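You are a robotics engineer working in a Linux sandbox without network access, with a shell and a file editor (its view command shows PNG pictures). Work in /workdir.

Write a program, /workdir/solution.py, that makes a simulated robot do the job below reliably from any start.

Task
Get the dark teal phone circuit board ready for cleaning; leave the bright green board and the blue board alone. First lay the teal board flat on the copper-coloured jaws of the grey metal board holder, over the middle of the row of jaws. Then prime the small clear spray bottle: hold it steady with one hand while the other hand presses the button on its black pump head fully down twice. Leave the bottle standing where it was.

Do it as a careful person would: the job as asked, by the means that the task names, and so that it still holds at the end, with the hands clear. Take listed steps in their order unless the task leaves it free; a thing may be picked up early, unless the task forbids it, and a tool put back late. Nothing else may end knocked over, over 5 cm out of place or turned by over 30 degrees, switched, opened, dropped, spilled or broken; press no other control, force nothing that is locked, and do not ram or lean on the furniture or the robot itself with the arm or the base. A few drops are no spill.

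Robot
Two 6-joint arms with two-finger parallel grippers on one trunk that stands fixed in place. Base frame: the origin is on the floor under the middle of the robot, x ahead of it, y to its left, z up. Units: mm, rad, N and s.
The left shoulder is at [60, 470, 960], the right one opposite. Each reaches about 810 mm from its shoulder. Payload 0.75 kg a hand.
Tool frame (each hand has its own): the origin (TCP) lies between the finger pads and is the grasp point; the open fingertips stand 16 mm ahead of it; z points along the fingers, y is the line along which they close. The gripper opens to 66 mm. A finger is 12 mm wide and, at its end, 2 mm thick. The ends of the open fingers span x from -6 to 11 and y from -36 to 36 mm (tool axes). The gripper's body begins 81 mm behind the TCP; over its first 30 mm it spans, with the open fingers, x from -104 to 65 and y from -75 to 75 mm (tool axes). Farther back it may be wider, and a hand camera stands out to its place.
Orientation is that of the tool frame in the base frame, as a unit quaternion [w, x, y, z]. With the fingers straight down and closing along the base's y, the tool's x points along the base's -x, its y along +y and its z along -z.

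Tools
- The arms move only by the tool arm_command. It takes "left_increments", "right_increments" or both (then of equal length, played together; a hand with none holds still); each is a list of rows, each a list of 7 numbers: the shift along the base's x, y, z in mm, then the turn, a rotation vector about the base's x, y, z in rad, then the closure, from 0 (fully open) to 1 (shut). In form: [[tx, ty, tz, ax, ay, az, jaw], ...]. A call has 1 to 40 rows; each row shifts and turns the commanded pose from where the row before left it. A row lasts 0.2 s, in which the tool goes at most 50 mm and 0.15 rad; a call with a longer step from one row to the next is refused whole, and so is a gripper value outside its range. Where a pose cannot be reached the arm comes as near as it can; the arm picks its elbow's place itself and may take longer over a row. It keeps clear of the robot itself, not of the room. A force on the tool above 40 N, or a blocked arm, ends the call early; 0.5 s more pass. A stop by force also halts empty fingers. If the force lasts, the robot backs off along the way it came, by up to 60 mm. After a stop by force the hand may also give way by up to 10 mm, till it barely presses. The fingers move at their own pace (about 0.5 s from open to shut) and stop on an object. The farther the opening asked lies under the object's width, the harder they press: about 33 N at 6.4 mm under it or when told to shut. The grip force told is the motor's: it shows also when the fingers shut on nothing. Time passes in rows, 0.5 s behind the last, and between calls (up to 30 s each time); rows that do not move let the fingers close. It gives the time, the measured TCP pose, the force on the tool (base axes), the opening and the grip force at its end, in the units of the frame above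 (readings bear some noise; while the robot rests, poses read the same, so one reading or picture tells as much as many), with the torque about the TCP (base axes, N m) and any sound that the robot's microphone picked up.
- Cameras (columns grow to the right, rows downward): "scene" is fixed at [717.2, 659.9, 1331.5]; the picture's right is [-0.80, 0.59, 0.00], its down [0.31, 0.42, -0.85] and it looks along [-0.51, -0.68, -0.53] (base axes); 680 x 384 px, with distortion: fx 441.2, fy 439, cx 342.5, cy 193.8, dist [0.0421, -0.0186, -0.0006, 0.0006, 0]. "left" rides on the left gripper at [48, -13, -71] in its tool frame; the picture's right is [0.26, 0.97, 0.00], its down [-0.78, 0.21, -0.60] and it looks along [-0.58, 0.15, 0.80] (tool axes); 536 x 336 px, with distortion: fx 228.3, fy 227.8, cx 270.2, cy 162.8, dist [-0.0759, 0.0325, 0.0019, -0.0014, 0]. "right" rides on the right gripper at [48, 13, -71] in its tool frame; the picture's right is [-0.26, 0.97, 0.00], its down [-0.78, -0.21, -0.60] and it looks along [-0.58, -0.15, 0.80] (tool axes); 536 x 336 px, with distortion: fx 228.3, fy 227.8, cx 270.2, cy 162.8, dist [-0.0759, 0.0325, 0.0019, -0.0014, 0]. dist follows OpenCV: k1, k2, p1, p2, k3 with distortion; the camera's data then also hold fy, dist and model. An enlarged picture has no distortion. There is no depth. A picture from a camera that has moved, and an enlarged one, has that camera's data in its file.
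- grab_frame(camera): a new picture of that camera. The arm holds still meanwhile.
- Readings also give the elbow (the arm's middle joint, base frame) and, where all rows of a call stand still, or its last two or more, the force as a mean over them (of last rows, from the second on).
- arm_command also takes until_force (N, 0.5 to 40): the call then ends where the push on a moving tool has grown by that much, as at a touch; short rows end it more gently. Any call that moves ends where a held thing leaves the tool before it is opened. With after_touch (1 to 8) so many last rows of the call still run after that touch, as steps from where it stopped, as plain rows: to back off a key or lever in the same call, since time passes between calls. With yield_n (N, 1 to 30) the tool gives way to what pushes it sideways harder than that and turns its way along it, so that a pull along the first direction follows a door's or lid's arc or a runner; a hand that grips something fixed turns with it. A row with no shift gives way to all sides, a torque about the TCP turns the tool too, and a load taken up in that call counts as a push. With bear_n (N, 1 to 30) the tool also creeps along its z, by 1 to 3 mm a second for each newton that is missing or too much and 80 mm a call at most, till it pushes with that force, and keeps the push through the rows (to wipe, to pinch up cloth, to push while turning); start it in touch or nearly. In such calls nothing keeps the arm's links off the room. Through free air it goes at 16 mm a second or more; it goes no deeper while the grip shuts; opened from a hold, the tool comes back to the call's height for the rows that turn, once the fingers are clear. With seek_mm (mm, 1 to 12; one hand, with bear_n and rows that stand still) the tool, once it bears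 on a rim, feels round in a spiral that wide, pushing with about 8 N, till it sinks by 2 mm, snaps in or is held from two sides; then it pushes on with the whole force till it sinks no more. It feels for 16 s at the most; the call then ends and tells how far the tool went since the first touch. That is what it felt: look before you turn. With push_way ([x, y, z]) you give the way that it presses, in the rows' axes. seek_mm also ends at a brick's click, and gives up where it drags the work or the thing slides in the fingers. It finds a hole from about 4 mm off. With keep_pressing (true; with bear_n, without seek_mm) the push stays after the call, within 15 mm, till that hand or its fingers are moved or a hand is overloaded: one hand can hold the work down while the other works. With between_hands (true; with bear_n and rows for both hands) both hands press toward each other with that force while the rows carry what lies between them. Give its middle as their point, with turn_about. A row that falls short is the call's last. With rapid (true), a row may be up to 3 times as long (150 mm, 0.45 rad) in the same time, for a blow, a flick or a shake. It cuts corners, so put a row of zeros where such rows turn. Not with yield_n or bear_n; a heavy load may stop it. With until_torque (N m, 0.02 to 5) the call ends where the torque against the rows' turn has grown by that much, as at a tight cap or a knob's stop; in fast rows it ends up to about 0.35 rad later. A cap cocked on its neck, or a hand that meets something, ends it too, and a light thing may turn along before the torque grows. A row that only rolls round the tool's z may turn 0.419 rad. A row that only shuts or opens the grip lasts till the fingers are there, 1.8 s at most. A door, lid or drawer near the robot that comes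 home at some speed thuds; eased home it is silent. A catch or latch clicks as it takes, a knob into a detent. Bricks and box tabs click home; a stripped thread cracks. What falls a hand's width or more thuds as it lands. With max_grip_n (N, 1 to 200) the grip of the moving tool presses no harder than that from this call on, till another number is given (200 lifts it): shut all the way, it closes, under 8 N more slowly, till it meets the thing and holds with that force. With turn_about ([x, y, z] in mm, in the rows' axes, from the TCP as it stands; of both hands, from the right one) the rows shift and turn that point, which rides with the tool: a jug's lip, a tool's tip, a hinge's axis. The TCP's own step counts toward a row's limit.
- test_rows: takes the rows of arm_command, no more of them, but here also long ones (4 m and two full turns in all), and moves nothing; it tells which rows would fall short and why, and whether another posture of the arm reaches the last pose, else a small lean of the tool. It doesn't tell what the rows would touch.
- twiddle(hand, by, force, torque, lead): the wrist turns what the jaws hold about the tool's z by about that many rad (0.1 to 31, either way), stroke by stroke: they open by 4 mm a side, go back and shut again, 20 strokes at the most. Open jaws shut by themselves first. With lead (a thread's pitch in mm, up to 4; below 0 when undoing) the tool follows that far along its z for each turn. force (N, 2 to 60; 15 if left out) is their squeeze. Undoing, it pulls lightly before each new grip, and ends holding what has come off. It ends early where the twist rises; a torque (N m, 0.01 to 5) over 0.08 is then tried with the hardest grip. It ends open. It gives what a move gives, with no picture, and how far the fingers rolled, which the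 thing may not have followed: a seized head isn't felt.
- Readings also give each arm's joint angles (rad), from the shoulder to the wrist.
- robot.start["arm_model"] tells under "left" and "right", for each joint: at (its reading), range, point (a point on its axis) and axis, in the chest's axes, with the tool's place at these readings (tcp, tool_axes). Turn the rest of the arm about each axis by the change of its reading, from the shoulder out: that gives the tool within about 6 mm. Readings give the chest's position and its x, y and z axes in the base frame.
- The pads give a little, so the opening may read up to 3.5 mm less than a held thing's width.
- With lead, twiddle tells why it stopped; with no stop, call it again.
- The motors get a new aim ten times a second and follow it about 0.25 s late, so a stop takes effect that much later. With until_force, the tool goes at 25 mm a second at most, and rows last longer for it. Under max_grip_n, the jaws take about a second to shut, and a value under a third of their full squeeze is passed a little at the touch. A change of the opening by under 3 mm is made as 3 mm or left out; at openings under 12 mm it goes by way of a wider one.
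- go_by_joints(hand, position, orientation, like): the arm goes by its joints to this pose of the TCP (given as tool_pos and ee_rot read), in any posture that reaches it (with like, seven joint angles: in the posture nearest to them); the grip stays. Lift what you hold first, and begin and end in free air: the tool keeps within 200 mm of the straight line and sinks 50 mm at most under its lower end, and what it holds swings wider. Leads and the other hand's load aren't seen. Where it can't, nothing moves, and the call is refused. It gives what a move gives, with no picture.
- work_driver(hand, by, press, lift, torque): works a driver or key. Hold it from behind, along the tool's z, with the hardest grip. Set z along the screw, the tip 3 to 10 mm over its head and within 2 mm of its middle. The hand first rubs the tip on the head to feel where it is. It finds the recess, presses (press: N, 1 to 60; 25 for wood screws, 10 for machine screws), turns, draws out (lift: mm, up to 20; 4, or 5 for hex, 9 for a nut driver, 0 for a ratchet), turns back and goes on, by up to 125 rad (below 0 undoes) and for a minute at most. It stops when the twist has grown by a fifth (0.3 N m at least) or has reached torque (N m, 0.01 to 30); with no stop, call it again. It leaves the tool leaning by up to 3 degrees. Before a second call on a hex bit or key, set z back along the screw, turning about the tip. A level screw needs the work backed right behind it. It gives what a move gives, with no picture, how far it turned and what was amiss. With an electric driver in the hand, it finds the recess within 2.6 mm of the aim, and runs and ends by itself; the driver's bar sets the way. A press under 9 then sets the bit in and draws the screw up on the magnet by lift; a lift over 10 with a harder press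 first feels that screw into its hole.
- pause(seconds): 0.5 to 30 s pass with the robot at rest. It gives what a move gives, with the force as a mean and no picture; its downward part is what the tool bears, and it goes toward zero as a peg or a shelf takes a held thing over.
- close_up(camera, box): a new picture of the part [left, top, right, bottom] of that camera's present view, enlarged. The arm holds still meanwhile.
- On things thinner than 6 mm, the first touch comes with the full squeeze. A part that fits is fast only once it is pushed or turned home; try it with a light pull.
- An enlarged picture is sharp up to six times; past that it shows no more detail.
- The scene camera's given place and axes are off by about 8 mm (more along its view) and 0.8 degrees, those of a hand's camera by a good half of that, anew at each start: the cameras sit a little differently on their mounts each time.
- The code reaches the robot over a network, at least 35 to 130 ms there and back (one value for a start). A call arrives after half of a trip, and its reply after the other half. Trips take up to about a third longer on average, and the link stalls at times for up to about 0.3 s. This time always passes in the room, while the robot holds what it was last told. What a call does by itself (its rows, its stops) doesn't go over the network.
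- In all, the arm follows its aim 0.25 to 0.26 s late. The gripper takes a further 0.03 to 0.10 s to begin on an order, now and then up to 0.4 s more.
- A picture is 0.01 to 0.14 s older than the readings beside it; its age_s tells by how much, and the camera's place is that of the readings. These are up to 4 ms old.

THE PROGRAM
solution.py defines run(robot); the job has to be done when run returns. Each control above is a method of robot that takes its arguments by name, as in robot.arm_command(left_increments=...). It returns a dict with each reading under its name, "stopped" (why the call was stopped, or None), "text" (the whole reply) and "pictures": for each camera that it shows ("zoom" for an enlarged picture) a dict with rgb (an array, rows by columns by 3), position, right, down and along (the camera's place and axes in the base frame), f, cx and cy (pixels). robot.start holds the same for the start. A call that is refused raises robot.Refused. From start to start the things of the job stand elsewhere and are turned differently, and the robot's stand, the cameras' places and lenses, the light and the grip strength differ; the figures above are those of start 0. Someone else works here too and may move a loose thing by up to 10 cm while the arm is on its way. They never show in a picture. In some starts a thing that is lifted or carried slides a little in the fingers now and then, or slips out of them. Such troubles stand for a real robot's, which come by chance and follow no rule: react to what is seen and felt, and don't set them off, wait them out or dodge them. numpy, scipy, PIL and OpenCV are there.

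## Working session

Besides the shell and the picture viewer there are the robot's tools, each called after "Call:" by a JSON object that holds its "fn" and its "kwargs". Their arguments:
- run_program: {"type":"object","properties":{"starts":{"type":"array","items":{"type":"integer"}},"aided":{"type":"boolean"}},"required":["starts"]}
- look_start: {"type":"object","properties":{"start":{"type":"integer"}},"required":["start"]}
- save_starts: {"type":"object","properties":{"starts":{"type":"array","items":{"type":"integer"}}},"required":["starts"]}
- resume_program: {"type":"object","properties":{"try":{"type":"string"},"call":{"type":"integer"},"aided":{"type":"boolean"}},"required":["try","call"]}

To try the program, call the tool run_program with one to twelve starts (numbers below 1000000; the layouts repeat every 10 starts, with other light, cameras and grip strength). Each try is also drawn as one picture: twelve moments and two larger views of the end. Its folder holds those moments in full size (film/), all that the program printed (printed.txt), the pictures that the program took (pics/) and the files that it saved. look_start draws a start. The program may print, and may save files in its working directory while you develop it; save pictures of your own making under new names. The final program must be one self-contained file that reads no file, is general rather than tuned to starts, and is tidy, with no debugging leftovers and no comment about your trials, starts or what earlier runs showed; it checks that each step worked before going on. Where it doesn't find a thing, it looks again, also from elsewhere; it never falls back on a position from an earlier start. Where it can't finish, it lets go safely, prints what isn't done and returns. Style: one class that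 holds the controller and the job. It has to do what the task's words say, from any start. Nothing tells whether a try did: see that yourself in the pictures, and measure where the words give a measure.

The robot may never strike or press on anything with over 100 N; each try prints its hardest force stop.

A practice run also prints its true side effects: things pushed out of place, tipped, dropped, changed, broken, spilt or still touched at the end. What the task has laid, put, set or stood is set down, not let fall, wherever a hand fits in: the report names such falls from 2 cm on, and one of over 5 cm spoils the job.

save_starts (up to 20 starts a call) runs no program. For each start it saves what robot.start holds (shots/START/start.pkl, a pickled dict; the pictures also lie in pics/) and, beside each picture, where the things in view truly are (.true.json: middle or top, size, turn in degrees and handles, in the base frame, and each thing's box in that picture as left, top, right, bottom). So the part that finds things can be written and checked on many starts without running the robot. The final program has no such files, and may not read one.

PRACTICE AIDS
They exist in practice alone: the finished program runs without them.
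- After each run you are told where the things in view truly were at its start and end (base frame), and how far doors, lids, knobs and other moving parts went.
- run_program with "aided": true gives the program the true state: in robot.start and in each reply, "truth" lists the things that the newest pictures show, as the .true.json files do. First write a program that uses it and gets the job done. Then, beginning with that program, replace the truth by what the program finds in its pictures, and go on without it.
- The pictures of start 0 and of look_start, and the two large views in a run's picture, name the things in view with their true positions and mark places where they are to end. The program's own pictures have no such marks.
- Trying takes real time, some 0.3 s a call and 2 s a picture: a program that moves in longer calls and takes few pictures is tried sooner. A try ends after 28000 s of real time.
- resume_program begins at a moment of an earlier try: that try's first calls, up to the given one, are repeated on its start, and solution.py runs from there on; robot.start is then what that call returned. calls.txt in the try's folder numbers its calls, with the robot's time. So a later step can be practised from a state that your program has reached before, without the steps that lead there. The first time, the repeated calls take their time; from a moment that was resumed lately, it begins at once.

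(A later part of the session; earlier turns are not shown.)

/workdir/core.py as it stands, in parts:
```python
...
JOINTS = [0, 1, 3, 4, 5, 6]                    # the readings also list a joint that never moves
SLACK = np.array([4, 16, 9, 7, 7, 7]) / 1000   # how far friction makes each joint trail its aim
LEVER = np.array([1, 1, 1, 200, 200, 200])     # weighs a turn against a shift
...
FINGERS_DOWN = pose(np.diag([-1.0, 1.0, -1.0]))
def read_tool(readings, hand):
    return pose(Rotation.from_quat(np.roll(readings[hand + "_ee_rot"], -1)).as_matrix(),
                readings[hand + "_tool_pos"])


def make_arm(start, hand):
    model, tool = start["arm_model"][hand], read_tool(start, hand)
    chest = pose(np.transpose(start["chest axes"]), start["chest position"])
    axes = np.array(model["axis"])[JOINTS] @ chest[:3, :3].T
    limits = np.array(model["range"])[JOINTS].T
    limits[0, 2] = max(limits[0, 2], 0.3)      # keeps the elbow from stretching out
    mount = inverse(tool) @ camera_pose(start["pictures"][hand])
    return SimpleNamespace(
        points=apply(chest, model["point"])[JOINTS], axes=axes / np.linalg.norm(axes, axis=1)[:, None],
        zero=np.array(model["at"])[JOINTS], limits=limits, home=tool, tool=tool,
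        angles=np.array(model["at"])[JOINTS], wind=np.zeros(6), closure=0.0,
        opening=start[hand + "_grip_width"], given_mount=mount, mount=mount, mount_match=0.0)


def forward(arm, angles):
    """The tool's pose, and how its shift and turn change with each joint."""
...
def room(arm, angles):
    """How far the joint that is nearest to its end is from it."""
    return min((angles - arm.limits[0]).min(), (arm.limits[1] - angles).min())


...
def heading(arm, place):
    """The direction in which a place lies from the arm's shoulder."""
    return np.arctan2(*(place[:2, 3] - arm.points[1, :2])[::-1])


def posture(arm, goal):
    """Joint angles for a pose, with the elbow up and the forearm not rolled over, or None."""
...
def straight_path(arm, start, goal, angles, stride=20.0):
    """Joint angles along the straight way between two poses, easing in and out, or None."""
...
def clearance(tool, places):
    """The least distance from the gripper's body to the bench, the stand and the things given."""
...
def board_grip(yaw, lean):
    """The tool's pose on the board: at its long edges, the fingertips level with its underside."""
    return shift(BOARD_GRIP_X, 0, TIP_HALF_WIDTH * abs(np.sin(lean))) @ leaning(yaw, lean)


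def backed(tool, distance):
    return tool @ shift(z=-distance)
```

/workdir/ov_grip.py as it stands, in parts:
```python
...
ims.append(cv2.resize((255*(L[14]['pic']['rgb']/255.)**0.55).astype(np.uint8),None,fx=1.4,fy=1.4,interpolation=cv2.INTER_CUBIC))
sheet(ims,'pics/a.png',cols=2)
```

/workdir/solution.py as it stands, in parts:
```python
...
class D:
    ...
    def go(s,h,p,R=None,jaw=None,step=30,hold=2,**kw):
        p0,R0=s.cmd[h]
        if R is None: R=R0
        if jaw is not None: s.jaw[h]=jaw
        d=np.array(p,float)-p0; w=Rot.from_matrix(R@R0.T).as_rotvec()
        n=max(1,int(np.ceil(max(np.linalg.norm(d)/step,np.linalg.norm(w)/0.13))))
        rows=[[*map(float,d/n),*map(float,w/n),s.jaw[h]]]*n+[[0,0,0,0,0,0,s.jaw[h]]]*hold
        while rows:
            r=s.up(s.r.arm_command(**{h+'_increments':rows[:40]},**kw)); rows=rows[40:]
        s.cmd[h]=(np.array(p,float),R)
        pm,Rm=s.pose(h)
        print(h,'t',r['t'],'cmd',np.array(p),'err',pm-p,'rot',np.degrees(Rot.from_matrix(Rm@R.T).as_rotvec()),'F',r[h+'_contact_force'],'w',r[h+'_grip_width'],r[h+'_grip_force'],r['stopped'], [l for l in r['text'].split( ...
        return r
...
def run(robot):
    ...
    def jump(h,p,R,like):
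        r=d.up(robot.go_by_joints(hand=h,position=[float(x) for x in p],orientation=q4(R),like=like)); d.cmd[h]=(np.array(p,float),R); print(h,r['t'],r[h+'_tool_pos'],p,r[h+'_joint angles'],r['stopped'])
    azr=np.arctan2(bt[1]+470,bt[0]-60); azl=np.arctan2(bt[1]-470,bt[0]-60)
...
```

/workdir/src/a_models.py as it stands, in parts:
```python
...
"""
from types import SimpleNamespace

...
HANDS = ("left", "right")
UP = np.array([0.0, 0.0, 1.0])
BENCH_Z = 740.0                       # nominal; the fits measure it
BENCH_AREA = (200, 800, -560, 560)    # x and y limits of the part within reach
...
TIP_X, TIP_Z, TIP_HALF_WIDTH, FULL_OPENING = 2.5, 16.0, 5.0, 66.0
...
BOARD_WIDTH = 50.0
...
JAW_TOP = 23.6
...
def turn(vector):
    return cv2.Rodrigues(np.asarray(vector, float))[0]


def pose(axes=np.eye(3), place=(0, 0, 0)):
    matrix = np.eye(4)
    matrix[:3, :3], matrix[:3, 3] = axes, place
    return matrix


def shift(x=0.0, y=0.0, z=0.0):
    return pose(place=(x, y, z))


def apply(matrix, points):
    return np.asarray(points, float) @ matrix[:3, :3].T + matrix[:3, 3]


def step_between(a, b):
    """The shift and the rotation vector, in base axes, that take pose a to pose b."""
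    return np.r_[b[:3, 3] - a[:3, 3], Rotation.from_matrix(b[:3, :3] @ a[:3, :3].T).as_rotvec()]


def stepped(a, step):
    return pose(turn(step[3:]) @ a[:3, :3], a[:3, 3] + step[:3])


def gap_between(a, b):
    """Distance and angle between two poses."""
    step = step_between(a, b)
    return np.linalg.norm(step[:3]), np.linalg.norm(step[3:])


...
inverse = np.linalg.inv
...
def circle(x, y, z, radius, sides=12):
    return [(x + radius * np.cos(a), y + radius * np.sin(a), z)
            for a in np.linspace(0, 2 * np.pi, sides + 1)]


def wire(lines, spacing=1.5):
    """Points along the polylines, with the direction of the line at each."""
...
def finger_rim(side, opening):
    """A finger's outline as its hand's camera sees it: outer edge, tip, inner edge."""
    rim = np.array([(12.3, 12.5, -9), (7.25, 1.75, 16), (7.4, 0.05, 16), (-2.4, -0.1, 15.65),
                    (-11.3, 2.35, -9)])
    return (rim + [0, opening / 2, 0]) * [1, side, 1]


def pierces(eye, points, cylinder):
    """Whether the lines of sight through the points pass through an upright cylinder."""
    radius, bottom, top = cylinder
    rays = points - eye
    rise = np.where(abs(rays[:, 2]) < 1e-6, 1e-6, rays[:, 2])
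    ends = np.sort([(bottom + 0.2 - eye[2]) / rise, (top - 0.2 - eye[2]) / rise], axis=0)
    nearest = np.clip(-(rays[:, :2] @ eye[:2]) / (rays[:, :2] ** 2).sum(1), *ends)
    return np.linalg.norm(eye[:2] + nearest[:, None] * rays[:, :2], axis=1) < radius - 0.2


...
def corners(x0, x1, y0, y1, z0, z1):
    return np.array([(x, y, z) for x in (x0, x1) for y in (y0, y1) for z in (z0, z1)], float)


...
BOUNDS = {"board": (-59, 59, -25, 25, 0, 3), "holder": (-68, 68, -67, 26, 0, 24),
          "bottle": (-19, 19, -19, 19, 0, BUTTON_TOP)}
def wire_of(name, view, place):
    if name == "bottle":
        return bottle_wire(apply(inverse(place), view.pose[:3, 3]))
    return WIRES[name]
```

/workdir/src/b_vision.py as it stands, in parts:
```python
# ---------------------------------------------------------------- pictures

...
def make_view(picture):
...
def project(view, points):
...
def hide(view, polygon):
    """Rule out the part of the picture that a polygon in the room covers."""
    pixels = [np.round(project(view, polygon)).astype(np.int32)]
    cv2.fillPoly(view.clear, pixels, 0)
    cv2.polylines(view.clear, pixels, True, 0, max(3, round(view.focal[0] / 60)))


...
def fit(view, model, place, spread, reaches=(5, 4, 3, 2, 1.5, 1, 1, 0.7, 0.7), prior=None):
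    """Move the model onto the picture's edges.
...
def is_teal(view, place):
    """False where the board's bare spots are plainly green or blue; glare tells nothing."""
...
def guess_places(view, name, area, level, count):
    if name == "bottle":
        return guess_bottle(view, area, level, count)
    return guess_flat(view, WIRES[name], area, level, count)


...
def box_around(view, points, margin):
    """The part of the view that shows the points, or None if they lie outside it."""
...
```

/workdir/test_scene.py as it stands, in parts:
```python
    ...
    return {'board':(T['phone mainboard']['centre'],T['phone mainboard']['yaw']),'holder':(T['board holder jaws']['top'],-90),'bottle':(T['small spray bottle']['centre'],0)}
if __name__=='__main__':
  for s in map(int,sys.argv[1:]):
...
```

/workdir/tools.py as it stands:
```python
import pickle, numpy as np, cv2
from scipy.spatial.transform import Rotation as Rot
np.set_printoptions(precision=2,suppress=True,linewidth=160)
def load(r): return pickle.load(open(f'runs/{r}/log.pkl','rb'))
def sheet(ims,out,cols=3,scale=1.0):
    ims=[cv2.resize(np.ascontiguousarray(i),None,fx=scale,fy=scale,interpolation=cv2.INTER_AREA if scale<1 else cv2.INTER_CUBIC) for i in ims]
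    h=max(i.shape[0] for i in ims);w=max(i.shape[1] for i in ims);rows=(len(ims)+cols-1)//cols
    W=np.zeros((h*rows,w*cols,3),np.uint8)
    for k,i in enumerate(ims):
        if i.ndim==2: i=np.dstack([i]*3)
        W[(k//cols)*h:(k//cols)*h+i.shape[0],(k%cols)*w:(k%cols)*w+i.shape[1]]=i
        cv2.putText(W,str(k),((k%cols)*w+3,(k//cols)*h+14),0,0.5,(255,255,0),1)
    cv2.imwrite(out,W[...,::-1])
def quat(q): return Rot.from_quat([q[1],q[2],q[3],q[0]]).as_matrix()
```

```bash
cd /workdir && python3 - <<'E'
p='src/a_models.py'; s=open(p).read()
s=s.replace('''def pierces(''','''def finger_shape(side, opening):
    """The finger's outline, carried on past the edge of its camera's picture."""
    rim = finger_rim(side, opening)
    outer, inner = rim[0] + 1.6 * (rim[0] - rim[1]), rim[-1] + 1.6 * (rim[-1] - rim[-2])
    return np.vstack([outer, rim, inner, (outer + inner) / 2 - [0, 0, 15]])


def pierces(''')
open(p,'w').write(s)
E
cat > src/d_job.py <<'E'
# ---------------------------------------------------------------- the job

TRAVEL_Z = BENCH_Z + 195      # a tool this high clears everything that the job uses
CARRY_HEIGHT = 42.0           # of the board above the bench
BOARD_SQUEEZE = 20.0
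LEAST_MATCH = {"board": 0.55, "holder": 0.4, "bottle": 0.42}
SCENE_SPREAD = [20, 20, 6, 0.015, 0.015, 0.2]
HAND_SPREAD = [15, 15, 15, 0.07, 0.07, 0.2]
NUDGES = [np.eye(4)] + [stepped(np.eye(4), sign * step) for sign in (-1, 1)
                        for step in np.diag([7, 7, 7, 0.1, 0.15, 0.12])]


class Job:
    """The controller of both arms, and the job that they do."""

    def __init__(self, robot):
        self.robot = robot
        self.troubles = (RuntimeError, robot.Refused)
        self.arms = {hand: make_arm(robot.start, hand) for hand in HANDS}
        self.cameras = {name: make_view(picture) for name, picture in robot.start["pictures"].items()}
        self.places = {}      # the latest pose of each thing
        self.load = None      # while the board is held: the hand, its pose in it, where it came from

    # ------------------------------------------------------------ moving

    def call(self, control, **arguments):
        reply = getattr(self.robot, control)(**arguments)
        for hand, arm in self.arms.items():
            arm.tool, arm.opening = read_tool(reply, hand), reply[hand + "_grip_width"]
            arm.angles = np.array(reply[hand + "_joint angles"])[JOINTS]
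        return reply

    def play(self, hand, steps, **options):
        arm = self.arms[hand]
        rows = [[*map(float, step), arm.closure] for step in steps]
        for first in range(0, len(rows), 40):
            reply = self.call("arm_command", **{hand + "_increments": rows[first:first + 40]}, **options)
            if reply["stopped"]:
                arm.wind[:] = 0
                raise RuntimeError(f"the {hand} arm was stopped: {reply['stopped']}")
        return reply

    def follow(self, hand, path):
        """Go along a path of joint angles, leading each joint by what friction holds it back."""
        arm = self.arms[hand]
        aim, steps = forward(arm, path[0] + SLACK * arm.wind)[0], []
        for before, after in zip(path, path[1:]):
            arm.wind = np.clip(arm.wind + (after - before) / 0.001, -1, 1)
            last, aim = aim, forward(arm, after + SLACK * arm.wind)[0]
            parts = 1 + int(max(np.divide(gap_between(last, aim), (45, 0.14))))
            steps += [step_between(last, aim) / parts] * parts
        self.play(hand, steps + [np.zeros(6)])

    def move(self, hand, goal, tolerance=3.0, rounds=3):
        """Go straight to the goal, and make up for what the arm falls short."""
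        arm = self.arms[hand]
        for _ in range(rounds):
            if np.linalg.norm(step_between(arm.tool, goal) * LEVER) < tolerance:
                break
            path = straight_path(arm, arm.tool, goal, arm.angles)
            if path is None:
                raise RuntimeError(f"the {hand} hand cannot reach {goal[:3, 3].round()}")
            self.follow(hand, path)

    def raised(self, hand, tool):
        """A pose at travel height above the given one, drawn in if the reach calls for it."""
        arm = self.arms[hand]
        above = shift(z=max(0, TRAVEL_Z - tool[2, 3])) @ tool
        if posture(arm, above) is None:
            return pose(place=turn(UP * heading(arm, tool)) @ [-45, 0, 0]) @ above
        return above

    def travel(self, hand, goal):
        """Go to the goal over the top of everything, unless it is close by."""
        arm = self.arms[hand]
        distance, angle = gap_between(arm.tool, goal)
        if distance > 110 or angle > 0.6:
            self.move(hand, self.raised(hand, arm.tool), 25)
            above = self.raised(hand, goal)
            angles, before = posture(arm, above), arm.angles
            if angles is None:
                raise RuntimeError(f"the {hand} hand cannot reach {goal[:3, 3].round()}")
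            quaternion = np.roll(Rotation.from_matrix(above[:3, :3]).as_quat(), 1)
            reply = self.call("go_by_joints", hand=hand, position=above[:3, 3].tolist(),
                              orientation=quaternion.tolist(), like=np.insert(angles, 2, 0).tolist())
            arm.wind = np.clip((angles - before) / 0.03, -1, 1)
            if reply["stopped"]:
                raise RuntimeError(f"the {hand} arm was stopped: {reply['stopped']}")
        self.move(hand, goal, 10)

    def park(self, hand):
        outward = np.sign(self.arms[hand].points[1, 1])
        self.travel(hand, shift(300, 380 * outward, BENCH_Z + 300) @ FINGERS_DOWN)

    def grip(self, hand, closure, force=200):
        self.arms[hand].closure = closure
        self.play(hand, np.zeros((3, 6)), max_grip_n=force)

    # ------------------------------------------------------------ looking

    def look(self, camera, points=None):
        """A new picture, enlarged around the points if any are given, with the fingers ruled out."""
        arm, whole = self.arms.get(camera), self.cameras[camera]
        if arm:
            whole.pose = arm.tool @ arm.mount
        box = None if points is None else box_around(whole, points, 12)
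        if box:
            view = make_view(self.robot.close_up(camera=camera, box=box)["pictures"]["zoom"])
        else:
            view = make_view(self.robot.grab_frame(camera=camera)["pictures"][camera])
        if arm:
            arm.tool = view.pose @ inverse(arm.given_mount)
            view.pose = arm.tool @ arm.mount
            for side in (-1, 1):
                hide(view, apply(arm.tool, finger_shape(side, arm.opening)))
        return view

    def calibrate(self, hand):
        """Find where the hand's camera truly sits, from its picture of the open fingers."""
        arm = self.arms[hand]
        if arm.mount_match > 0.75:
            return
        fingers = wire([finger_rim(side, arm.opening) for side in (-1, 1)], 0.7)
        view = self.look(hand, apply(arm.tool, corners(-12, 20, -46, 46, 4, TIP_Z)))
        view.pose, view.clear = arm.given_mount, np.ones_like(view.clear)
        found = max((fit(view, fingers, shift(x, y), [5, 5, 5, 0.006, 0.006, 0.006],
                         (4, 3, 2, 1.5, 1, 0.7, 0.5, 0.5), np.eye(4))
                     for x in (-8, -4, 0, 4, 8) for y in (-10, -6, -2, 2, 6, 10)), key=lambda f: f.rank)
        if found.match > arm.mount_match:
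            arm.mount, arm.mount_match = inverse(found.pose) @ arm.given_mount, found.match

    def measure(self, camera, name, place):
        """The thing's pose, from an enlarged picture of where it is expected, or None."""
        view = self.look(camera, apply(place, corners(*BOUNDS[name])))
        spread = np.array(HAND_SPREAD if camera in HANDS else SCENE_SPREAD)
        guesses = [place @ nudge for nudge in NUDGES[:len(NUDGES) if camera in HANDS else 1]]
        found = ranked_fits(view, name, guesses, spread)[0]
        good = found.match > LEAST_MATCH[name] and found.shown > 0.3
        return found.pose if good and (name != "board" or is_teal(view, found.pose)) else None

    def search(self, camera, name, area, levels):
        """The thing's pose, from a whole picture and enlargements of the likely places, or None."""
        view = self.look(camera)
        guesses = [guess for level in levels for guess in guess_places(view, name, area, level, 8)]
        tried = []
        for found in ranked_fits(view, name, guesses, HAND_SPREAD if camera in HANDS else SCENE_SPREAD):
            if found.rank > 0.2 and all(gap_between(found.pose, other)[0] > 15 for other in tried):
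                tried.append(found.pose)
                place = self.measure(camera, name, found.pose)
                if place is not None:
                    return place
        return None

    def viewpoints(self):
        """Cameras to search the bench with, one after another, each brought into place."""
        yield "scene"
        for hand in HANDS:
            self.park(hand)
        yield "scene"
        for hand, arm in self.arms.items():
            outward = np.sign(arm.points[1, 1])
            for x, y in ((260, 280), (280, 60), (420, 200)):
                self.travel(hand, shift(x, y * outward, BENCH_Z + 270) @ FINGERS_DOWN)
                yield hand
            self.park(hand)

    def survey(self, name):
        """Find a thing anywhere on the bench."""
        for camera in self.viewpoints():
            levels = (BENCH_Z,) if camera == "scene" else (BENCH_Z - 15, BENCH_Z + 15)
            place = self.search(camera, name, BENCH_AREA, levels)
            if place is not None:
                self.places[name] = place
                return
        raise RuntimeError(f"the {name} is nowhere to be seen")

    def search_near(self, hand, name):
        x, y, z = self.places[name][:3, 3]
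        place = self.search(hand, name, (x - 170, x + 170, y - 170, y + 170), (z - 16, z, z + 16))
        if place is None:
            raise RuntimeError(f"the {name} is not where it was seen")
        self.places[name] = place

    def visit(self, hand, name, grip, distance):
        """Take the hand to where it has a good view of the thing, and measure it from there."""
        self.travel(hand, backed(self.places[name] @ grip, distance) @ shift(x=20))
        self.calibrate(hand)
        self.search_near(hand, name)

    def approach(self, hand, name, grip, distances):
        """Come up to a grip on the thing in stages, measuring it anew at each."""
        for distance in distances:
            tolerance = 1.0 + 0.08 * distance
            for _ in range(3):
                self.move(hand, backed(self.places[name] @ grip, distance), tolerance)
                self.calibrate(hand)
                place = self.measure(hand, name, self.places[name])
                if place is None:
                    raise RuntimeError(f"the {name} is no longer where it was")
                self.places[name] = place
                miss = step_between(self.arms[hand].tool, backed(place @ grip, distance))
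                if np.linalg.norm(miss * LEVER) < 2.5 * tolerance:
                    break

    # ------------------------------------------------------------ the board

    def plan_board(self):
        """Choose the hand, its grip on the board and which way round the board will lie."""
        board, holder = self.places["board"], self.places["holder"]
        obstacles = {"bottle": self.places["bottle"]} if "bottle" in self.places else {}
        plans = []
        for hand, yaw, lean, end in product(HANDS, (0, np.pi), np.radians(range(-30, 31, 5)), (0, np.pi)):
            arm, grip, seat = self.arms[hand], board_grip(yaw, lean), pose(turn(UP * end), UP * JAW_TOP)
            tools = board @ grip, holder @ seat @ grip
            take, lay = (posture(arm, tool) for tool in tools)
            if take is None or lay is None:
                continue
            twist = abs(lay[5] - take[5] - 0)
            spare = min(room(arm, take), room(arm, lay))
            gap = min(clearance(tool, obstacles) for tool in tools)
            cost = abs(lean) + 0.05 * twist + 4 * max(0, 0.12 - spare) + 0.02 * max(0, 25 - gap)
            plans.append((cost, SimpleNamespace(hand=hand, grip=grip, seat=seat, tools=tools, take=take)))
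        for _, plan in sorted(plans, key=lambda pair: pair[0]):
            if straight_path(self.arms[plan.hand], *plan.tools, plan.take, 60) is not None:
                return plan
        raise RuntimeError("no hand can take the board to the holder")

    def pick_board(self, plan):
        hand, arm = plan.hand, self.arms[plan.hand]
        self.travel(hand, backed(self.places["board"] @ plan.grip, 50))
        self.approach(hand, "board", plan.grip, (50, 20, 7))
        board = self.places["board"]
        self.move(hand, board @ shift(z=-1.5) @ plan.grip, 0, 3)
        self.grip(hand, 1.0, BOARD_SQUEEZE)
        self.load = SimpleNamespace(hand=hand, pose=inverse(plan.grip), origin=board)
        self.check_grip()
        self.move(hand, shift(z=15) @ arm.tool, 5)
        self.check_load()

    def check_grip(self):
        if abs(self.arms[self.load.hand].opening - BOARD_WIDTH) > 5:
            raise RuntimeError("the board is not between the fingers")

    def check_load(self):
        """Measure how the board sits in the fingers."""
        arm = self.arms[self.load.hand]
        self.check_grip()
        place = self.measure(self.load.hand, "board", arm.tool @ self.load.pose)
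        if place is None:
            raise RuntimeError("the board is not seen in the fingers")
        self.places["board"], self.load.pose = place, inverse(arm.tool) @ place

    def carry_to(self, place, tolerance=3.0, rounds=3):
        self.move(self.load.hand, place @ inverse(self.load.pose), tolerance, rounds)

    def put_board(self, plan):
        self.carry_to(shift(z=max(10, BENCH_Z + CARRY_HEIGHT - BENCH_Z)) @ self.load.origin, 8)
        self.carry_to(self.places["holder"] @ shift(z=CARRY_HEIGHT - JAW_TOP) @ plan.seat)
        self.check_load()
        self.check_holder()
        self.carry_to(self.places["holder"] @ shift(z=6) @ plan.seat, 2)
        self.check_load()
        self.carry_to(self.places["holder"] @ shift(z=-1) @ plan.seat, 0, 2)
        self.grip(plan.hand, 0.0)
        self.load = None
        self.places["board"] = self.places["holder"] @ plan.seat
        self.move(plan.hand, backed(self.arms[plan.hand].tool, 60), 10)

    def check_holder(self):
        pass

    def check_board(self, hand):
        pass

    def lay_board(self):
        for name in ("board", "holder"):
            self.survey(name)
        plan = self.plan_board()
        self.visit(plan.hand, "holder", plan.seat @ plan.grip, 90)
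        self.approach(plan.hand, "holder", plan.seat @ plan.grip, (40,))
        plan = self.plan_board()
        self.visit(plan.hand, "board", plan.grip, 100)
        plan = self.plan_board()
        self.pick_board(plan)
        self.put_board(plan)
        self.check_board(plan.hand)

    def run(self):
        self.survey("bottle")
        self.lay_board()


def run(robot):
    Job(robot).run()
E
sed -i 's/^from types import SimpleNamespace/from itertools import product\nfrom types import SimpleNamespace/' src/a_models.py
cat > src/z_dev.py <<'E'


# ======================= development harness (not part of the final program)
import pickle, traceback, time
np.set_printoptions(precision=1, suppress=True, linewidth=200)
LOG, NOTES, FITS = [], [], []
_ranked, _fit = ranked_fits, fit
def note(*a):
    NOTES.append(' '.join(str(x) for x in a))
def pz(T): return '%s/%s' % (T[:3, 3].round(1), np.degrees(Rotation.from_matrix(T[:3, :3]).as_rotvec()).round(1))
def dz(a, b):
    s = step_between(a, b); return '%s/%s' % (s[:3].round(1), np.degrees(s[3:]).round(1))
def ranked_fits(view, name, guesses, spread, *a, **k):
    out = _ranked(view, name, guesses, spread, *a, **k)
    LOG[-1]['fits'].append(dict(name=name, guess=guesses[0], pose=out[0].pose, match=out[0].match, shown=out[0].shown, clear=np.packbits(view.clear), others=[(f.pose, f.rank) for f in out]))
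    note('  #%d' % (len(LOG) - 1), LOG[-1]['cam'], name, 'n', len(guesses), 'match %.2f shown %.2f' % (out[0].match, out[0].shown), pz(out[0].pose), 'd', dz(guesses[0], out[0].pose) if len(guesses) < 15 else [round(float(f.rank), 2) for f in out])
    return out
class Spy:
    def __init__(s, robot): s.r = robot; s.start = robot.start; s.Refused = robot.Refused; s.n = 0
    def __getattr__(s, k):
        def f(**a):
            s.n += 1; r = getattr(s.r, k)(**a)
            if r.get('pictures'): s.pic = list(r['pictures'].values())[0]
            if r.get('truth') is not None: s.truth = r['truth']
            return r
        return f
class Dev(Job):
    def call(self, control, **a):
        r = super().call(control, **a); self.last = r
        extra = [l for l in r['text'].split('\n') if l and not l.startswith(('t:', 'left_', 'right_', 'chest', 'left joints', 'right joints', 'truth'))]
        if extra or r['stopped']: note('   !', self.robot.n, control, r['t'], r['stopped'], extra)
        return r
    def follow(self, hand, path, *a, **k):
        super().follow(hand, path, *a, **k); arm = self.arms[hand]
        note('   c%d t%.1f' % (self.robot.n, self.last['t']), hand, 'rows', len(path), 'at', arm.tool[:3, 3].round(1), 'err', dz(forward(arm, path[-1])[0], arm.tool), 'F', np.array(self.last[hand + '_contact_force']))
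    def grip(self, hand, *a, **k):
        super().grip(hand, *a, **k); note(' grip c%d' % self.robot.n, hand, a, 'w', self.arms[hand].opening, self.last[hand + '_grip_force'], 'at', self.arms[hand].tool[:3, 3].round(1))
    def look(self, camera, *a, **k):
        v = super().look(camera, *a, **k); arm = self.arms.get(camera)
        LOG.append(dict(cam=camera, pic=self.robot.pic, pose=v.pose.copy(), tool=arm.tool.copy() if arm else None, opening=arm.opening if arm else None, fits=[], call=self.robot.n, truth=getattr(self.robot, 'truth', None), given=arm.given_mount if arm else None))
        return v
    def calibrate(self, hand):
        arm = self.arms[hand]; m = arm.mount_match; n = len(LOG); super().calibrate(hand)
        if len(LOG) > n: note(' calib #%d' % n, hand, 'match %.2f' % arm.mount_match, dz(arm.given_mount, arm.mount))
    def plan_board(self):
        p = super().plan_board(); note(' plan', p.hand, 'lean', np.degrees(np.arcsin(p.grip[0, 2])).round(), 'toolx', p.grip[0, 0].round(), 'end', p.seat[0, 0].round()); return p
    def check_load(self):
        try: super().check_load()
        finally:
            if self.load: note(' load w', self.arms[self.load.hand].opening, 'tips in board', apply(inverse(self.load.pose), [[TIP_X, y, TIP_Z] for y in (-25, 25)]).ravel(), 'lean', np.degrees(np.arcsin(inverse(self.load.pose)[0, 2])).round(1))
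def run(robot):
    job = Dev(Spy(robot))
    try: job.run()
    except Exception: traceback.print_exc(); note(traceback.format_exc())
    finally:
        pickle.dump(LOG, open('log.pkl', 'wb')); open('notes.txt', 'w').write('\n'.join(NOTES) + '\n')
E
cat > build.sh <<'E'
#!/bin/sh
cd /workdir
cat src/a_models.py src/b_vision.py src/c_arm.py src/d_job.py > core.py
if [ "$1" = final ]; then cp core.py solution.py; else cat core.py src/z_dev.py $2 > solution.py; fi
python3 -m py_compile solution.py && wc -l solution.py
E
chmod +x build.sh && ./build.sh
cat > show.py <<'E'
"""show.py RUN idx...  -> pics/a.png with fitted wires"""
import sys
from tools import *
from core import *
def view_of(e):
    v=make_view(e['pic']); v.pose=e['pose']
    if e['fits']: v.clear=np.unpackbits(e['fits'][-1]['clear'])[:v.clear.size].reshape(v.clear.shape)
    return v
def draw(e,k=None,wires=True):
    v=view_of(e); im=v.rgb.copy()
    cs,_=cv2.findContours((1-v.clear).astype(np.uint8),cv2.RETR_LIST,cv2.CHAIN_APPROX_SIMPLE); cv2.drawContours(im,cs,-1,(0,160,255),1)
    for f in e['fits'] if wires else []:
        if f['name'] in BOUNDS:
            for p in project(v,apply(f['pose'],wire_of(f['name'],v,f['pose']).points)): cv2.circle(im,tuple(np.round(p).astype(int)),0,(255,0,0),-1)
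    cv2.putText(im,f"#{k} "+' '.join('%.2f'%f['match'] for f in e['fits']),(25,14),0,0.5,(255,255,0),1)
    return im
if __name__=='__main__':
    L=load(sys.argv[1]); idx=[int(a) for a in sys.argv[2:]] or range(len(L))
    ims=[draw(L[k],k) for k in idx]; ims=[cv2.resize(i,(536,round(i.shape[0]*536/i.shape[1])),interpolation=cv2.INTER_AREA) for i in ims]
    sheet(ims,'pics/a.png',cols=3 if len(ims)<10 else 4,scale=1 if len(ims)<10 else 0.8)
E
```

```text
880 solution.py
```

Call:
{"fn": "run_program", "kwargs": {"starts": [7]}}

```text
start 7: the program crashed; ended at 29 s after 24 calls; force stops 0; side effects: none; picture: runs/007_start7/film.png
truly, at the start (base frame, mm): phone mainboard middle [307.0, 279.0, 742.0], turned -34.0 degrees; board holder jaws top [421.0, 100.0, 760.0], turned -90.0 degrees; small spray bottle middle [380.0, -50.0, 792.0], turned -90.0 degrees; spray button middle [380.0, -50.0, 865.0], slid to -0.0 (shut 0.0, open 4.0); spray pump head middle [380.0, -50.0, 800.0], turned -90.0 degrees; chip clamp lever middle [369.0, 83.0, 757.0], turned to 0.0 degrees (shut 0.0, open 80.0); right holder jaw middle [421.0, 71.0, 757.0], slid to -0.0 (shut -4.0, open 16.0); circuit board holder middle [401.0, 100.0, 752.0], turned -90.0 degrees; cotton swab middle [588.0, 330.0, 742.0], turned -138.0 degrees; left holder jaw middle [421.0, 129.0, 757.0], slid to 0.0 (shut -4.0, open 16.0); chip clamp slider middle [373.0, 146.0, 757.0], slid to 0.0 (shut 0.0, open 20.0); holder screw knob middle [421.0, 143.0, 751.0], turned to 0.0 degrees (shut -480.0, open 1920.0); microfibre cloth middle [603.0, -52.0, 743.0], its own corners [[505.0, 41.0, 743.0], [509.0, -145.0, 743.0], [695.0, -142.0, 743.0], [691.0, 44.0, 743.0]], 100%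 lying open; phone mainboard middle [535.0, -266.0, 746.0], turned -89.0 degrees; cotton swab middle [661.0, 300.0, 742.0], turned -66.0 degrees; higher capacity phone battery middle [538.0, 570.0, 742.0], turned -121.0 degrees
truly, at the end (base frame, mm): phone mainboard middle [374.0, 257.0, 742.0], turned -34.0 degrees; board holder jaws top [421.0, 100.0, 760.0], turned -90.0 degrees; small spray bottle middle [380.0, -50.0, 792.0], turned -90.0 degrees; spray button middle [380.0, -50.0, 865.0], slid to -0.0 (shut 0.0, open 4.0); chip clamp slider middle [373.0, 146.0, 757.0], slid to 0.0 (shut 0.0, open 20.0); holder screw knob middle [421.0, 143.0, 751.0], turned to 0.0 degrees (shut -480.0, open 1920.0); left holder jaw middle [421.0, 129.0, 757.0], slid to 0.0 (shut -4.0, open 16.0); spray pump head middle [380.0, -50.0, 800.0], turned -90.0 degrees; circuit board holder middle [401.0, 100.0, 752.0], turned -90.0 degrees; chip clamp lever middle [369.0, 83.0, 757.0], turned to 0.0 degrees (shut 0.0, open 80.0); right holder jaw middle [421.0, 71.0, 757.0], slid to -0.0 (shut -4.0, open 16.0); cotton swab middle [588.0, 330.0, 742.0], turned -138.0 degrees; cotton swab middle [626.0, 268.0, 742.0], turned -96.0 degrees; cotton swab middle [661.0, 300.0, 742.0], turned -66.0 degrees; cross precision screwdriver middle [671.0, 140.0, 746.0], turned -6.0 degrees; higher capacity phone battery middle [538.0, 570.0, 742.0], turned -121.0 degrees
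truly, parts that move: spray button slides from 0 (shut) to 4 (open) mm: -0 at the start, -0 to -0 on the way, -0 at the end; chip clamp lever turns from 0 (shut) to 80 (open) degrees: 0 at the start, 0 to 0 on the way, 0 at the end; right holder jaw slides from -4 (shut) to 16 (open) mm: -0 at the start, -0 to -0 on the way, -0 at the end; left holder jaw slides from -4 (shut) to 16 (open) mm: 0 at the start, 0 to 0 on the way, 0 at the end; chip clamp slider slides from 0 (shut) to 20 (open) mm: 0 at the start, 0 to 0 on the way, 0 at the end; holder screw knob turns from -480 (shut) to 1920 (open) degrees: 0 at the start, 0 to 0 on the way, 0 at the end
Traceback (most recent call last):
  File "solution.py", line 877, in run
    try: job.run()
         ~~~~~~~^^
  File "solution.py", line 820, in run
    self.lay_board()
    ~~~~~~~~~~~~~~^^
  File "solution.py", line 814, in lay_board
    self.pick_board(plan)
    ~~~~~~~~~~~~~~~^^^^^^
  File "solution.py", line 761, in pick_board
    self.approach(hand, "board", plan.grip, (50, 20, 7))
    ~~~~~~~~~~~~~^^^^^^^^^^^^^^^^^^^^^^^^^^^^^^^^^^^^^^^
  File "solution.py", line 729, in approach
    raise RuntimeError(f"the {name} is no longer where it was")
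RuntimeError: the board is no longer where it was
Traceback (most recent call last):
  File "solution.py", line 880, in run
    pickle.dump(LOG, open('log.pkl', 'wb')); open('notes.txt', 'w').write('\n'.join(NOTES) + '\n')
    ~~~~~~~~~~~^^^^^^^^^^^^^^^^^^^^^^^^^^^^
AttributeError: Can't get local object 'Spy.__getattr__.<locals>.f'
```

```bash
cd /workdir && python3 - <<'E'
p='src/z_dev.py'; s=open(p).read()
s=s.replace("s.Refused = robot.Refused; s.n = 0","s.Refused = robot.Refused; s.n = 0; s.truth = None")
s=s.replace("def run(robot):\n    job","""    def recover(self, *a):
        note(' RECOVER', traceback.format_exc().strip().split('\\n')[-1]); super().recover(*a)
def run(robot):
    job""")
open(p,'w').write(s)
p='src/d_job.py'; s=open(p).read()
s=s.replace('''        x, y, z = self.places[name][:3, 3]
''','''        x, y, z = self.places.pop(name)[:3, 3]
''')
s=s[:s.index("    def lay_board")]+'''    def lay_board(self):
        if "board" not in self.places:
            self.survey("board")
        if "holder" not in self.places:
            self.survey("holder")
            plan = self.plan_board()
            self.visit(plan.hand, "holder", plan.seat @ plan.grip, 90)
            self.approach(plan.hand, "holder", plan.seat @ plan.grip, (40,))
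        plan = self.plan_board()
        self.visit(plan.hand, "board", plan.grip, 100)
        plan = self.plan_board()
        self.pick_board(plan)
        self.put_board(plan)
        self.check_board(plan.hand)

    def recover(self):
        self.load = None
        for hand, arm in self.arms.items():
            self.grip(hand, 0.0)
            if arm.tool[2, 3] < BENCH_Z + 80:
                self.move(hand, backed(arm.tool, 60), 10)

    def attempt(self, step, tries):
        for _ in range(tries):
            try:
                step()
                return True
            except self.troubles as trouble:
                print("Starting this step again:", trouble)
                self.recover()
        return False

    def run(self):
        self.survey("bottle")
        self.attempt(self.lay_board, 3)


def run(robot):
    Job(robot).run()
'''
open(p,'w').write(s)
E
./build.sh
```

```text
901 solution.py
```

Call:
{"fn": "run_program", "kwargs": {"starts": [7]}}

```text
start 7: the program ran to its end; ended at 100 s after 75 calls; force stops 1, the hardest at 43 N; side effects: none; picture: runs/008_start7/film.png
truly, at the start (base frame, mm): phone mainboard middle [307.0, 279.0, 742.0], turned -34.0 degrees; board holder jaws top [421.0, 100.0, 760.0], turned -90.0 degrees; small spray bottle middle [380.0, -50.0, 792.0], turned -90.0 degrees; spray button middle [380.0, -50.0, 865.0], slid to -0.0 (shut 0.0, open 4.0); spray pump head middle [380.0, -50.0, 800.0], turned -90.0 degrees; chip clamp lever middle [369.0, 83.0, 757.0], turned to 0.0 degrees (shut 0.0, open 80.0); right holder jaw middle [421.0, 71.0, 757.0], slid to -0.0 (shut -4.0, open 16.0); circuit board holder middle [401.0, 100.0, 752.0], turned -90.0 degrees; cotton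 swab middle [588.0, 330.0, 742.0], turned -138.0 degrees; left holder jaw middle [421.0, 129.0, 757.0], slid to 0.0 (shut -4.0, open 16.0); chip clamp slider middle [373.0, 146.0, 757.0], slid to 0.0 (shut 0.0, open 20.0); holder screw knob middle [421.0, 143.0, 751.0], turned to 0.0 degrees (shut -480.0, open 1920.0); microfibre cloth middle [603.0, -52.0, 743.0], its own corners [[505.0, 41.0, 743.0], [509.0, -145.0, 743.0], [695.0, -142.0, 743.0], [691.0, 44.0, 743.0]], 100% lying open; phone mainboard middle [535.0, -266.0, 746.0], turned -89.0 degrees; cotton swab middle [661.0, 300.0, 742.0], turned -66.0 degrees; higher capacity phone battery middle [538.0, 570.0, 742.0], turned -121.0 degrees
truly, at the end (base frame, mm): phone mainboard middle [355.0, 201.0, 742.0], turned 23.0 degrees; board holder jaws top [421.0, 100.0, 760.0], turned -90.0 degrees; small spray bottle middle [380.0, -50.0, 792.0], turned -90.0 degrees; spray button middle [380.0, -50.0, 865.0], slid to -0.0 (shut 0.0, open 4.0); chip clamp slider middle [373.0, 145.0, 757.0], slid to 0.0 (shut 0.0, open 20.0); holder screw knob middle [421.0, 143.0, 751.0], turned to 0.0 degrees (shut -480.0, open 1920.0); left holder jaw middle [421.0, 129.0, 757.0], slid to 0.0 (shut -4.0, open 16.0); circuit board holder middle [401.0, 100.0, 752.0], turned -90.0 degrees; chip clamp lever middle [369.0, 83.0, 757.0], turned to 0.0 degrees (shut 0.0, open 80.0); right holder jaw middle [421.0, 71.0, 757.0], slid to 0.0 (shut -4.0, open 16.0); spray pump head middle [380.0, -50.0, 800.0], turned -90.0 degrees; cotton swab middle [588.0, 330.0, 742.0], turned -138.0 degrees; cotton swab middle [626.0, 268.0, 742.0], turned -96.0 degrees; flat precision screwdriver middle [656.0, 94.0, 746.0], turned 14.0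 degrees; cotton swab middle [661.0, 300.0, 742.0], turned -66.0 degrees; microfibre cloth middle [603.0, -52.0, 743.0], its own corners [[505.0, 41.0, 743.0], [509.0, -145.0, 743.0], [695.0, -142.0, 743.0], [691.0, 44.0, 743.0]], 100% lying open
truly, parts that move: spray button slides from 0 (shut) to 4 (open) mm: -0 at the start, -0 to -0 on the way, -0 at the end; chip clamp lever turns from 0 (shut) to 80 (open) degrees: 0 at the start, 0 to 0 on the way, 0 at the end; right holder jaw slides from -4 (shut) to 16 (open) mm: -0 at the start, -0 to -0 on the way, 0 at the end; left holder jaw slides from -4 (shut) to 16 (open) mm: 0 at the start, 0 to 0 on the way, 0 at the end; chip clamp slider slides from 0 (shut) to 20 (open) mm: 0 at the start, 0 to 0 on the way, 0 at the end; holder screw knob turns from -480 (shut) to 1920 (open) degrees: 0 at the start, 0 to 0 on the way, 0 at the end
Starting this step again: the left arm was stopped: stopped in row 19 (left hand): the held thing left the tool; the commanded pose is now the measured one
Starting this step again: the board is no longer where it was
Starting this step again: the left arm was stopped: stopped in row 3 (left hand): the force on the tool passed its limit at 43 N (the readings are from after the stop); the commanded pose is now the measured one
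```

```bash
cd /workdir && cat runs/008_start7/notes.txt | cut -c1-200
```

```text
  #0 scene bottle n 8 match 0.76 shown 1.00 [391.  -35.5 738.6]/[ 0.  -0.  -6.9] d [-1.  -0.5 -1.4]/[ 0.  -0.  -6.9]
  #1 scene bottle n 1 match 0.85 shown 1.00 [384.1 -39.5 726.1]/[-0.3  0.4 -8.4] d [ -6.9  -4.  -12.5]/[-0.3  0.4 -1.5]
  #2 scene board n 8 match 0.66 shown 1.00 [323.8 291.  743.8]/[ -0.6  -0.1 -34.3] d [-218.2  541.     3.8]/[-0.5  0.3 55.7]
  #3 scene board n 1 match 0.97 shown 1.00 [315.3 290.2 730.5]/[  1.   -0.6 -33.8] d [ -8.5  -0.8 -13.2]/[ 1.3 -0.9  0.5]
  #4 scene holder n 8 match 0.76 shown 1.00 [425.  109.  724.7]/[  1.5   0.5 -90.7] d [ -9.   -5.  -15.3]/[ 1.3 -0.6 -0.7]
  #5 scene holder n 1 match 0.74 shown 1.00 [420.5 107.8 716.1]/[  0.7  -0.2 -90.1] d [-4.6 -1.1 -8.7]/[-0.9  0.   0.6]
 plan left lean 0.0 toolx -1.0 end -1.0
   c8 t9.6 left rows 9 at [416.4  91.5 845.3] err [-2.7  0.9 -0.3]/[ 0.1 -0.  -0. ] F [ 1.8 -1.5  5.3]
 calib #6 left match 1.00 [ 3.8 -3.1 -7.3]/[-0.2  0.1  0.2]
  #7 left holder n 24 match 0.78 shown 0.96 [422.4 101.1 740.9]/[  0.6   0.8 -96.8] d [0.62, 0.31, 0.24, 0.23, 0.23]
  #8 left holder n 13 match 0.77 shown 0.97 [422.1 101.6 740.8]/[  0.5   0.8 -96.8] d [-0.3  0.4 -0.1]/[-0.1  0.   0.1]
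   c12 t12.9 left rows 5 at [421.5 106.  818.7] err [-1.2  2.1 -1.8]/[-0.4  0.9  0.3] F [-3.5  3.9  4.2]
   c13 t14.1 left rows 3 at [423.7 103.9 820.6] err [1.  0.  0.1]/[ 0.2 -0.4 -0. ] F [-12.2  11.9   2.4]
  #9 left holder n 13 match 0.80 shown 0.86 [420.9 102.4 741.3]/[  0.6   0.8 -96.8] d [-1.3  0.8  0.5]/[ 0. -0.  0.]
 plan left lean 0.0 toolx -1.0 end -1.0
   c15 t18.0 left rows 11 at [424.6 101.  930.3] err [ 0.7 -3.  -4.7]/[ 0.7  0.5 -0.4] F [-0.6  2.5 -9.4]
   c17 t22.7 left rows 9 at [298.4 300.3 846.3] err [-1.4  2.5 -0.1]/[0.5 0.  0.3] F [ 2.8 -0.5  7.1]
  #10 left board n 24 match 0.87 shown 1.00 [304.8 278.7 741.7]/[  1.    0.7 -40.6] d [0.69, 0.69, 0.37, 0.27, 0.26]
  #11 left board n 13 match 0.97 shown 1.00 [305.1 278.7 741.4]/[  0.6   0.5 -40.5] d [ 0.3  0.  -0.4]/[-0.5 -0.1  0.1]
 plan left lean 0.0 toolx -1.0 end -1.0
   c20 t26.1 left rows 6 at [306.3 271.5 807.9] err [-1.7 -4.1  0.6]/[-1.   0.2 -0.2] F [-9.4  7.5  4.4]
   c21 t27.3 left rows 3 at [310.5 279.3 807.3] err [ 2.4  3.7 -0. ]/[0.7 0.1 0.2] F [-9.4  6.3  2.2]
   c22 t28.4 left rows 3 at [306.7 274.8 807.1] err [-1.4 -0.8 -0.2]/[-0.4  0.1 -0.2] F [11.7 -8.6 -6.1]
  #12 left board n 13 match 0.98 shown 0.95 [308.3 278.6 741.8]/[  0.4   0.2 -40.5] d [ 3.2 -0.2  0.4]/[-0.3 -0.2 -0. ]
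   c24 t30.4 left rows 5 at [310.4 278.6 776.6] err [-0.6  2.6 -1.2]/[ 0.6 -0.  -0.2] F [ 2.4 -3.3  5.8]
   c25 t31.6 left rows 3 at [312.4 273.4 777.9] err [ 1.4 -2.6  0.1]/[-0.6 -0.2  0.4] F [-2.4  2.6 -5.6]
   c26 t32.7 left rows 3 at [307.7 279.2 777.8] err [-3.3  3.2  0. ]/[ 0.6  0.6 -0.3] F [ 5.8 -4.7 -9.7]
  #13 left board n 13 match 0.98 shown 0.95 [307.6 278.2 741.6]/[  0.4   0.2 -40.6] d [-0.8 -0.4 -0.2]/[ 0.  0. -0.]
   c28 t34.5 left rows 4 at [312.5 272.1 765.2] err [ 2.3 -3.6  0.7]/[-0.5 -0.4 -0. ] F [-8.9  6.4  6.3]
   c29 t35.6 left rows 3 at [310.5 277.9 764.7] err [0.3 2.2 0.2]/[0.4 0.4 0.2] F [ 8.  -5.6 -4. ]
   c30 t36.8 left rows 3 at [309.1 273.8 763.4] err [-1.1 -1.9 -1.1]/[-0.2 -0.4  0.3] F [ 9.7 -7.1 -7.4]
  #14 left board n 13 match 0.97 shown 0.94 [308.1 278.1 741.5]/[  0.5   0.1 -40.6] d [ 0.5 -0.1 -0.1]/[ 0.  -0.1 -0. ]
   c32 t38.4 left rows 3 at [311.7 276.2 756.8] err [1.  0.5 0.8]/[-0.5 -0.1 -0.3] F [-8.2  5.5  6.7]
   c33 t39.5 left rows 3 at [312.  276.6 756.6] err [1.3 0.9 0.6]/[ 0.4  0.2 -0.3] F [-8.4  9.5  8.1]
   c34 t40.7 left rows 3 at [310.6 275.4 756.6] err [-0.1 -0.3  0.6]/[-0.3 -0.2  0.3] F [11.6 -5.5 -0.5]
 grip c35 left (1.0, 20.0) w 49.2 17.7 at [309.2 273.4 756.4]
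   c36 t43.8 left rows 4 at [305.8 275.6 768.3] err [-3.4  2.2 -3.1]/[ 0.4  1.  -0.5] F [ -0.3  -1.2 -11. ]
   c37 t45.0 left rows 3 at [314.5 271.8 773.4] err [ 5.3 -1.6  2. ]/[-0.4 -1.1 -0.4] F [ 2.  -1.2 -9.2]
   c38 t46.1 left rows 3 at [305.1 275.6 770.9] err [-4.1  2.2 -0.5]/[0.2 0.6 0.4] F [ 2.1 -2.4  3.6]
  #15 left board n 13 match 0.98 shown 0.87 [302.3 277.8 756.1]/[  0.5   0.7 -39.2] d [ 0.  -0.1  1.2]/[0.3 0.  0.2]
 load w 49.2 tips in board [  0.7 -24.9  -0.9   0.8  25.1  -1. ] lean 0.2
   c40 t48.1 left rows 5 at [314.3 275.4 797.3] err [ 3.7 -0.6 -1.3]/[ 0.4 -0.2 -0.5] F [ -2.4   0.1 -10.8]
   ! 41 arm_command 53.0 stopped in row 19 (left hand): the held thing left the tool; the commanded pose is now the measured one ['stopped in row 19 (left hand): the held thing left the tool; the comm
 RECOVER RuntimeError: the left arm was stopped: stopped in row 19 (left hand): the held thing left the tool; the commanded pose is now the measured one
 grip c42 left (0.0,) w 66.0 0.0 at [368.2 187.7 797.9]
   c43 t56.5 left rows 7 at [365.6 184.5 855. ] err [-1.5 -0.6 -2.8]/[ 0.1  0.7 -0.2] F [ 0.1  0.9 -9.8]
 grip c44 right (0.0,) w 66.0 0.1 at [ 343.2  -84.2 1027.1]
 plan left lean 0.0 toolx -1.0 end -1.0
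   c45 t60.8 left rows 9 at [366.7 183.9 933.3] err [ 1.1 -0.6 -1.7]/[-0.   0.  -0.1] F [-0.5  2.1 -9.3]
   c47 t64.4 left rows 7 at [288.6 290.  869.7] err [-1.8  3.1 -2.6]/[ 0.1 -0.  -0. ] F [ 0.3 -2.3  8.2]
  #16 left board n 24 match 0.73 shown 0.83 [341.8 196.4 744.2]/[-0.7  1.4 14.5] d [0.56, 0.56, 0.47, 0.4, 0.28]
  #17 left board n 13 match 0.95 shown 0.84 [344.1 194.6 740.9]/[ 0.6  0.2 15.7] d [ 2.3 -1.9 -3.2]/[ 1.5 -1.   1.1]
 plan left lean 0.0 toolx -1.0 end -1.0
   c50 t68.0 left rows 7 at [288.  287.9 936.6] err [-0.2 -2.   1.6]/[-0.1 -0.  -0. ] F [  1.2  -0.9 -10.3]
   c52 t72.5 left rows 12 at [346.1 197.1 805.9] err [-1.6  2.2 -1. ]/[ 0.2 -0.5 -0.1] F [ 2.4 -2.6  5.5]
  #18 left board n 13 match 0.51 shown 0.98 [351.6 199.5 741.9]/[ 1.1  0.2 15.6] d [7.6 4.9 1. ]/[ 0.5  0.1 -0.1]
 RECOVER RuntimeError: the board is no longer where it was
 grip c54 left (0.0,) w 66.0 0.0 at [346.1 197.1 805.9]
   c55 t76.0 left rows 7 at [346.9 194.5 864.8] err [ 1.1 -1.9 -1.1]/[0.2 0.4 0.1] F [-0.5  0.7 -9.5]
 grip c56 right (0.0,) w 66.0 0.0 at [ 343.2  -84.2 1027.1]
 plan left lean 0.0 toolx -1.0 end -1.0
   c57 t79.2 left rows 4 at [328.9 187.1 857.3] err [ 0.2 -1.9  0.3]/[-0.4  0.1  0.2] F [ 12.5 -10.9  -2.9]
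  #19 left board n 24 match 0.80 shown 1.00 [357.  198.7 742.5]/[ 1.4  0.8 15.7] d [0.64, 0.63, 0.63, 0.29, 0.29]
  #20 left board n 13 match 0.96 shown 1.00 [357.2 199.1 742. ]/[ 0.8  0.  15.8] d [ 0.2  0.3 -0.5]/[-0.5 -0.8  0.1]
 plan left lean 0.0 toolx -1.0 end -1.0
   c60 t82.8 left rows 7 at [362.  201.5 809.4] err [1.2 2.3 1.5]/[-0.3 -0.3 -0.5] F [-9.3  7.8  4.9]
  #21 left board n 13 match 0.98 shown 0.92 [355.4 202.7 741.8]/[ 0.9  0.1 15.8] d [-1.8  3.6 -0.1]/[0.1 0.  0. ]
   c62 t84.7 left rows 5 at [357.1 205.5 776.4] err [-1.8  2.4 -1.4]/[ 0.1 -0.3  0.3] F [ 1.6 -0.2  5.3]
   c63 t85.8 left rows 3 at [357.2 201.8 778.3] err [-1.7 -1.3  0.5]/[-0.   0.5  0.3] F [-11.5   9.5   2.8]
   c64 t87.0 left rows 3 at [360.2 203.6 777.8] err [ 1.3  0.5 -0. ]/[ 0.  -0.1 -0.6] F [ 3.4 -4.8  1.8]
  #22 left board n 13 match 0.97 shown 0.93 [355.2 201.7 741.7]/[ 0.8  0.2 15.7] d [-0.2 -0.9 -0.1]/[-0.1  0.1 -0.1]
   c66 t88.8 left rows 4 at [359.1 201.7 769.9] err [ 0.4 -0.7  5.2]/[-0.3 -0.2  0.8] F [-0.8  5.4 15.8]
   c67 t89.9 left rows 3 at [362.2 199.5 769.7] err [ 3.5 -2.9  5. ]/[-0.4 -0.8 -1.3] F [-14.5  13.6  19.8]
   c68 t91.1 left rows 3 at [361.4 198.9 769.6] err [ 2.7 -3.5  4.9]/[-0.8 -0.6  0.5] F [ 0.9  0.9 25.9]
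  #23 left board n 13 match 0.95 shown 0.93 [356.  201.7 741.8]/[ 0.8  0.1 15.7] d [ 0.7 -0.   0.1]/[-0.  -0.1 -0. ]
   c70 t92.6 left rows 3 at [361.2 199.7 769.5] err [ 1.8 -2.7  4.7]/[-0.7 -0.5  0.5] F [-1.7 -1.9 29.9]
   c71 t93.8 left rows 3 at [361.4 199.9 769.5] err [ 2.  -2.5  4.7]/[-0.6 -0.5  0. ] F [ 0.9 -2.5 34.9]
   ! 72 arm_command 95.2 stopped in row 3 (left hand): the force on the tool passed its limit at 43 N (the readings are from after the stop); the commanded pose is now the measured one ['stops so far:
 RECOVER RuntimeError: the left arm was stopped: stopped in row 3 (left hand): the force on the tool passed its limit at 43 N (the readings are from after the stop); the commanded pose is now the meas
   ! 73 arm_command 96.4 None ['stops so far: 1, the hardest at 43 N']
 grip c73 left (0.0,) w 65.5 0.1 at [361.3 199.7 769.7]
   ! 74 arm_command 98.3 None ['stops so far: 1, the hardest at 43 N']
   c74 t98.3 left rows 7 at [359.8 199.3 826.6] err [-1.  -0.1 -3.1]/[ 0.3  0.6 -0.2] F [-0.3  1.2 -9.9]
   ! 75 arm_command 99.5 None ['stops so far: 1, the hardest at 43 N']
 grip c75 right (0.0,) w 66.0 0.0 at [ 343.2  -84.2 1027.1]
```

```bash
cd /workdir && python3 show.py 008_start7 6 9 14 15 19 23
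```

```text
(no output)
```

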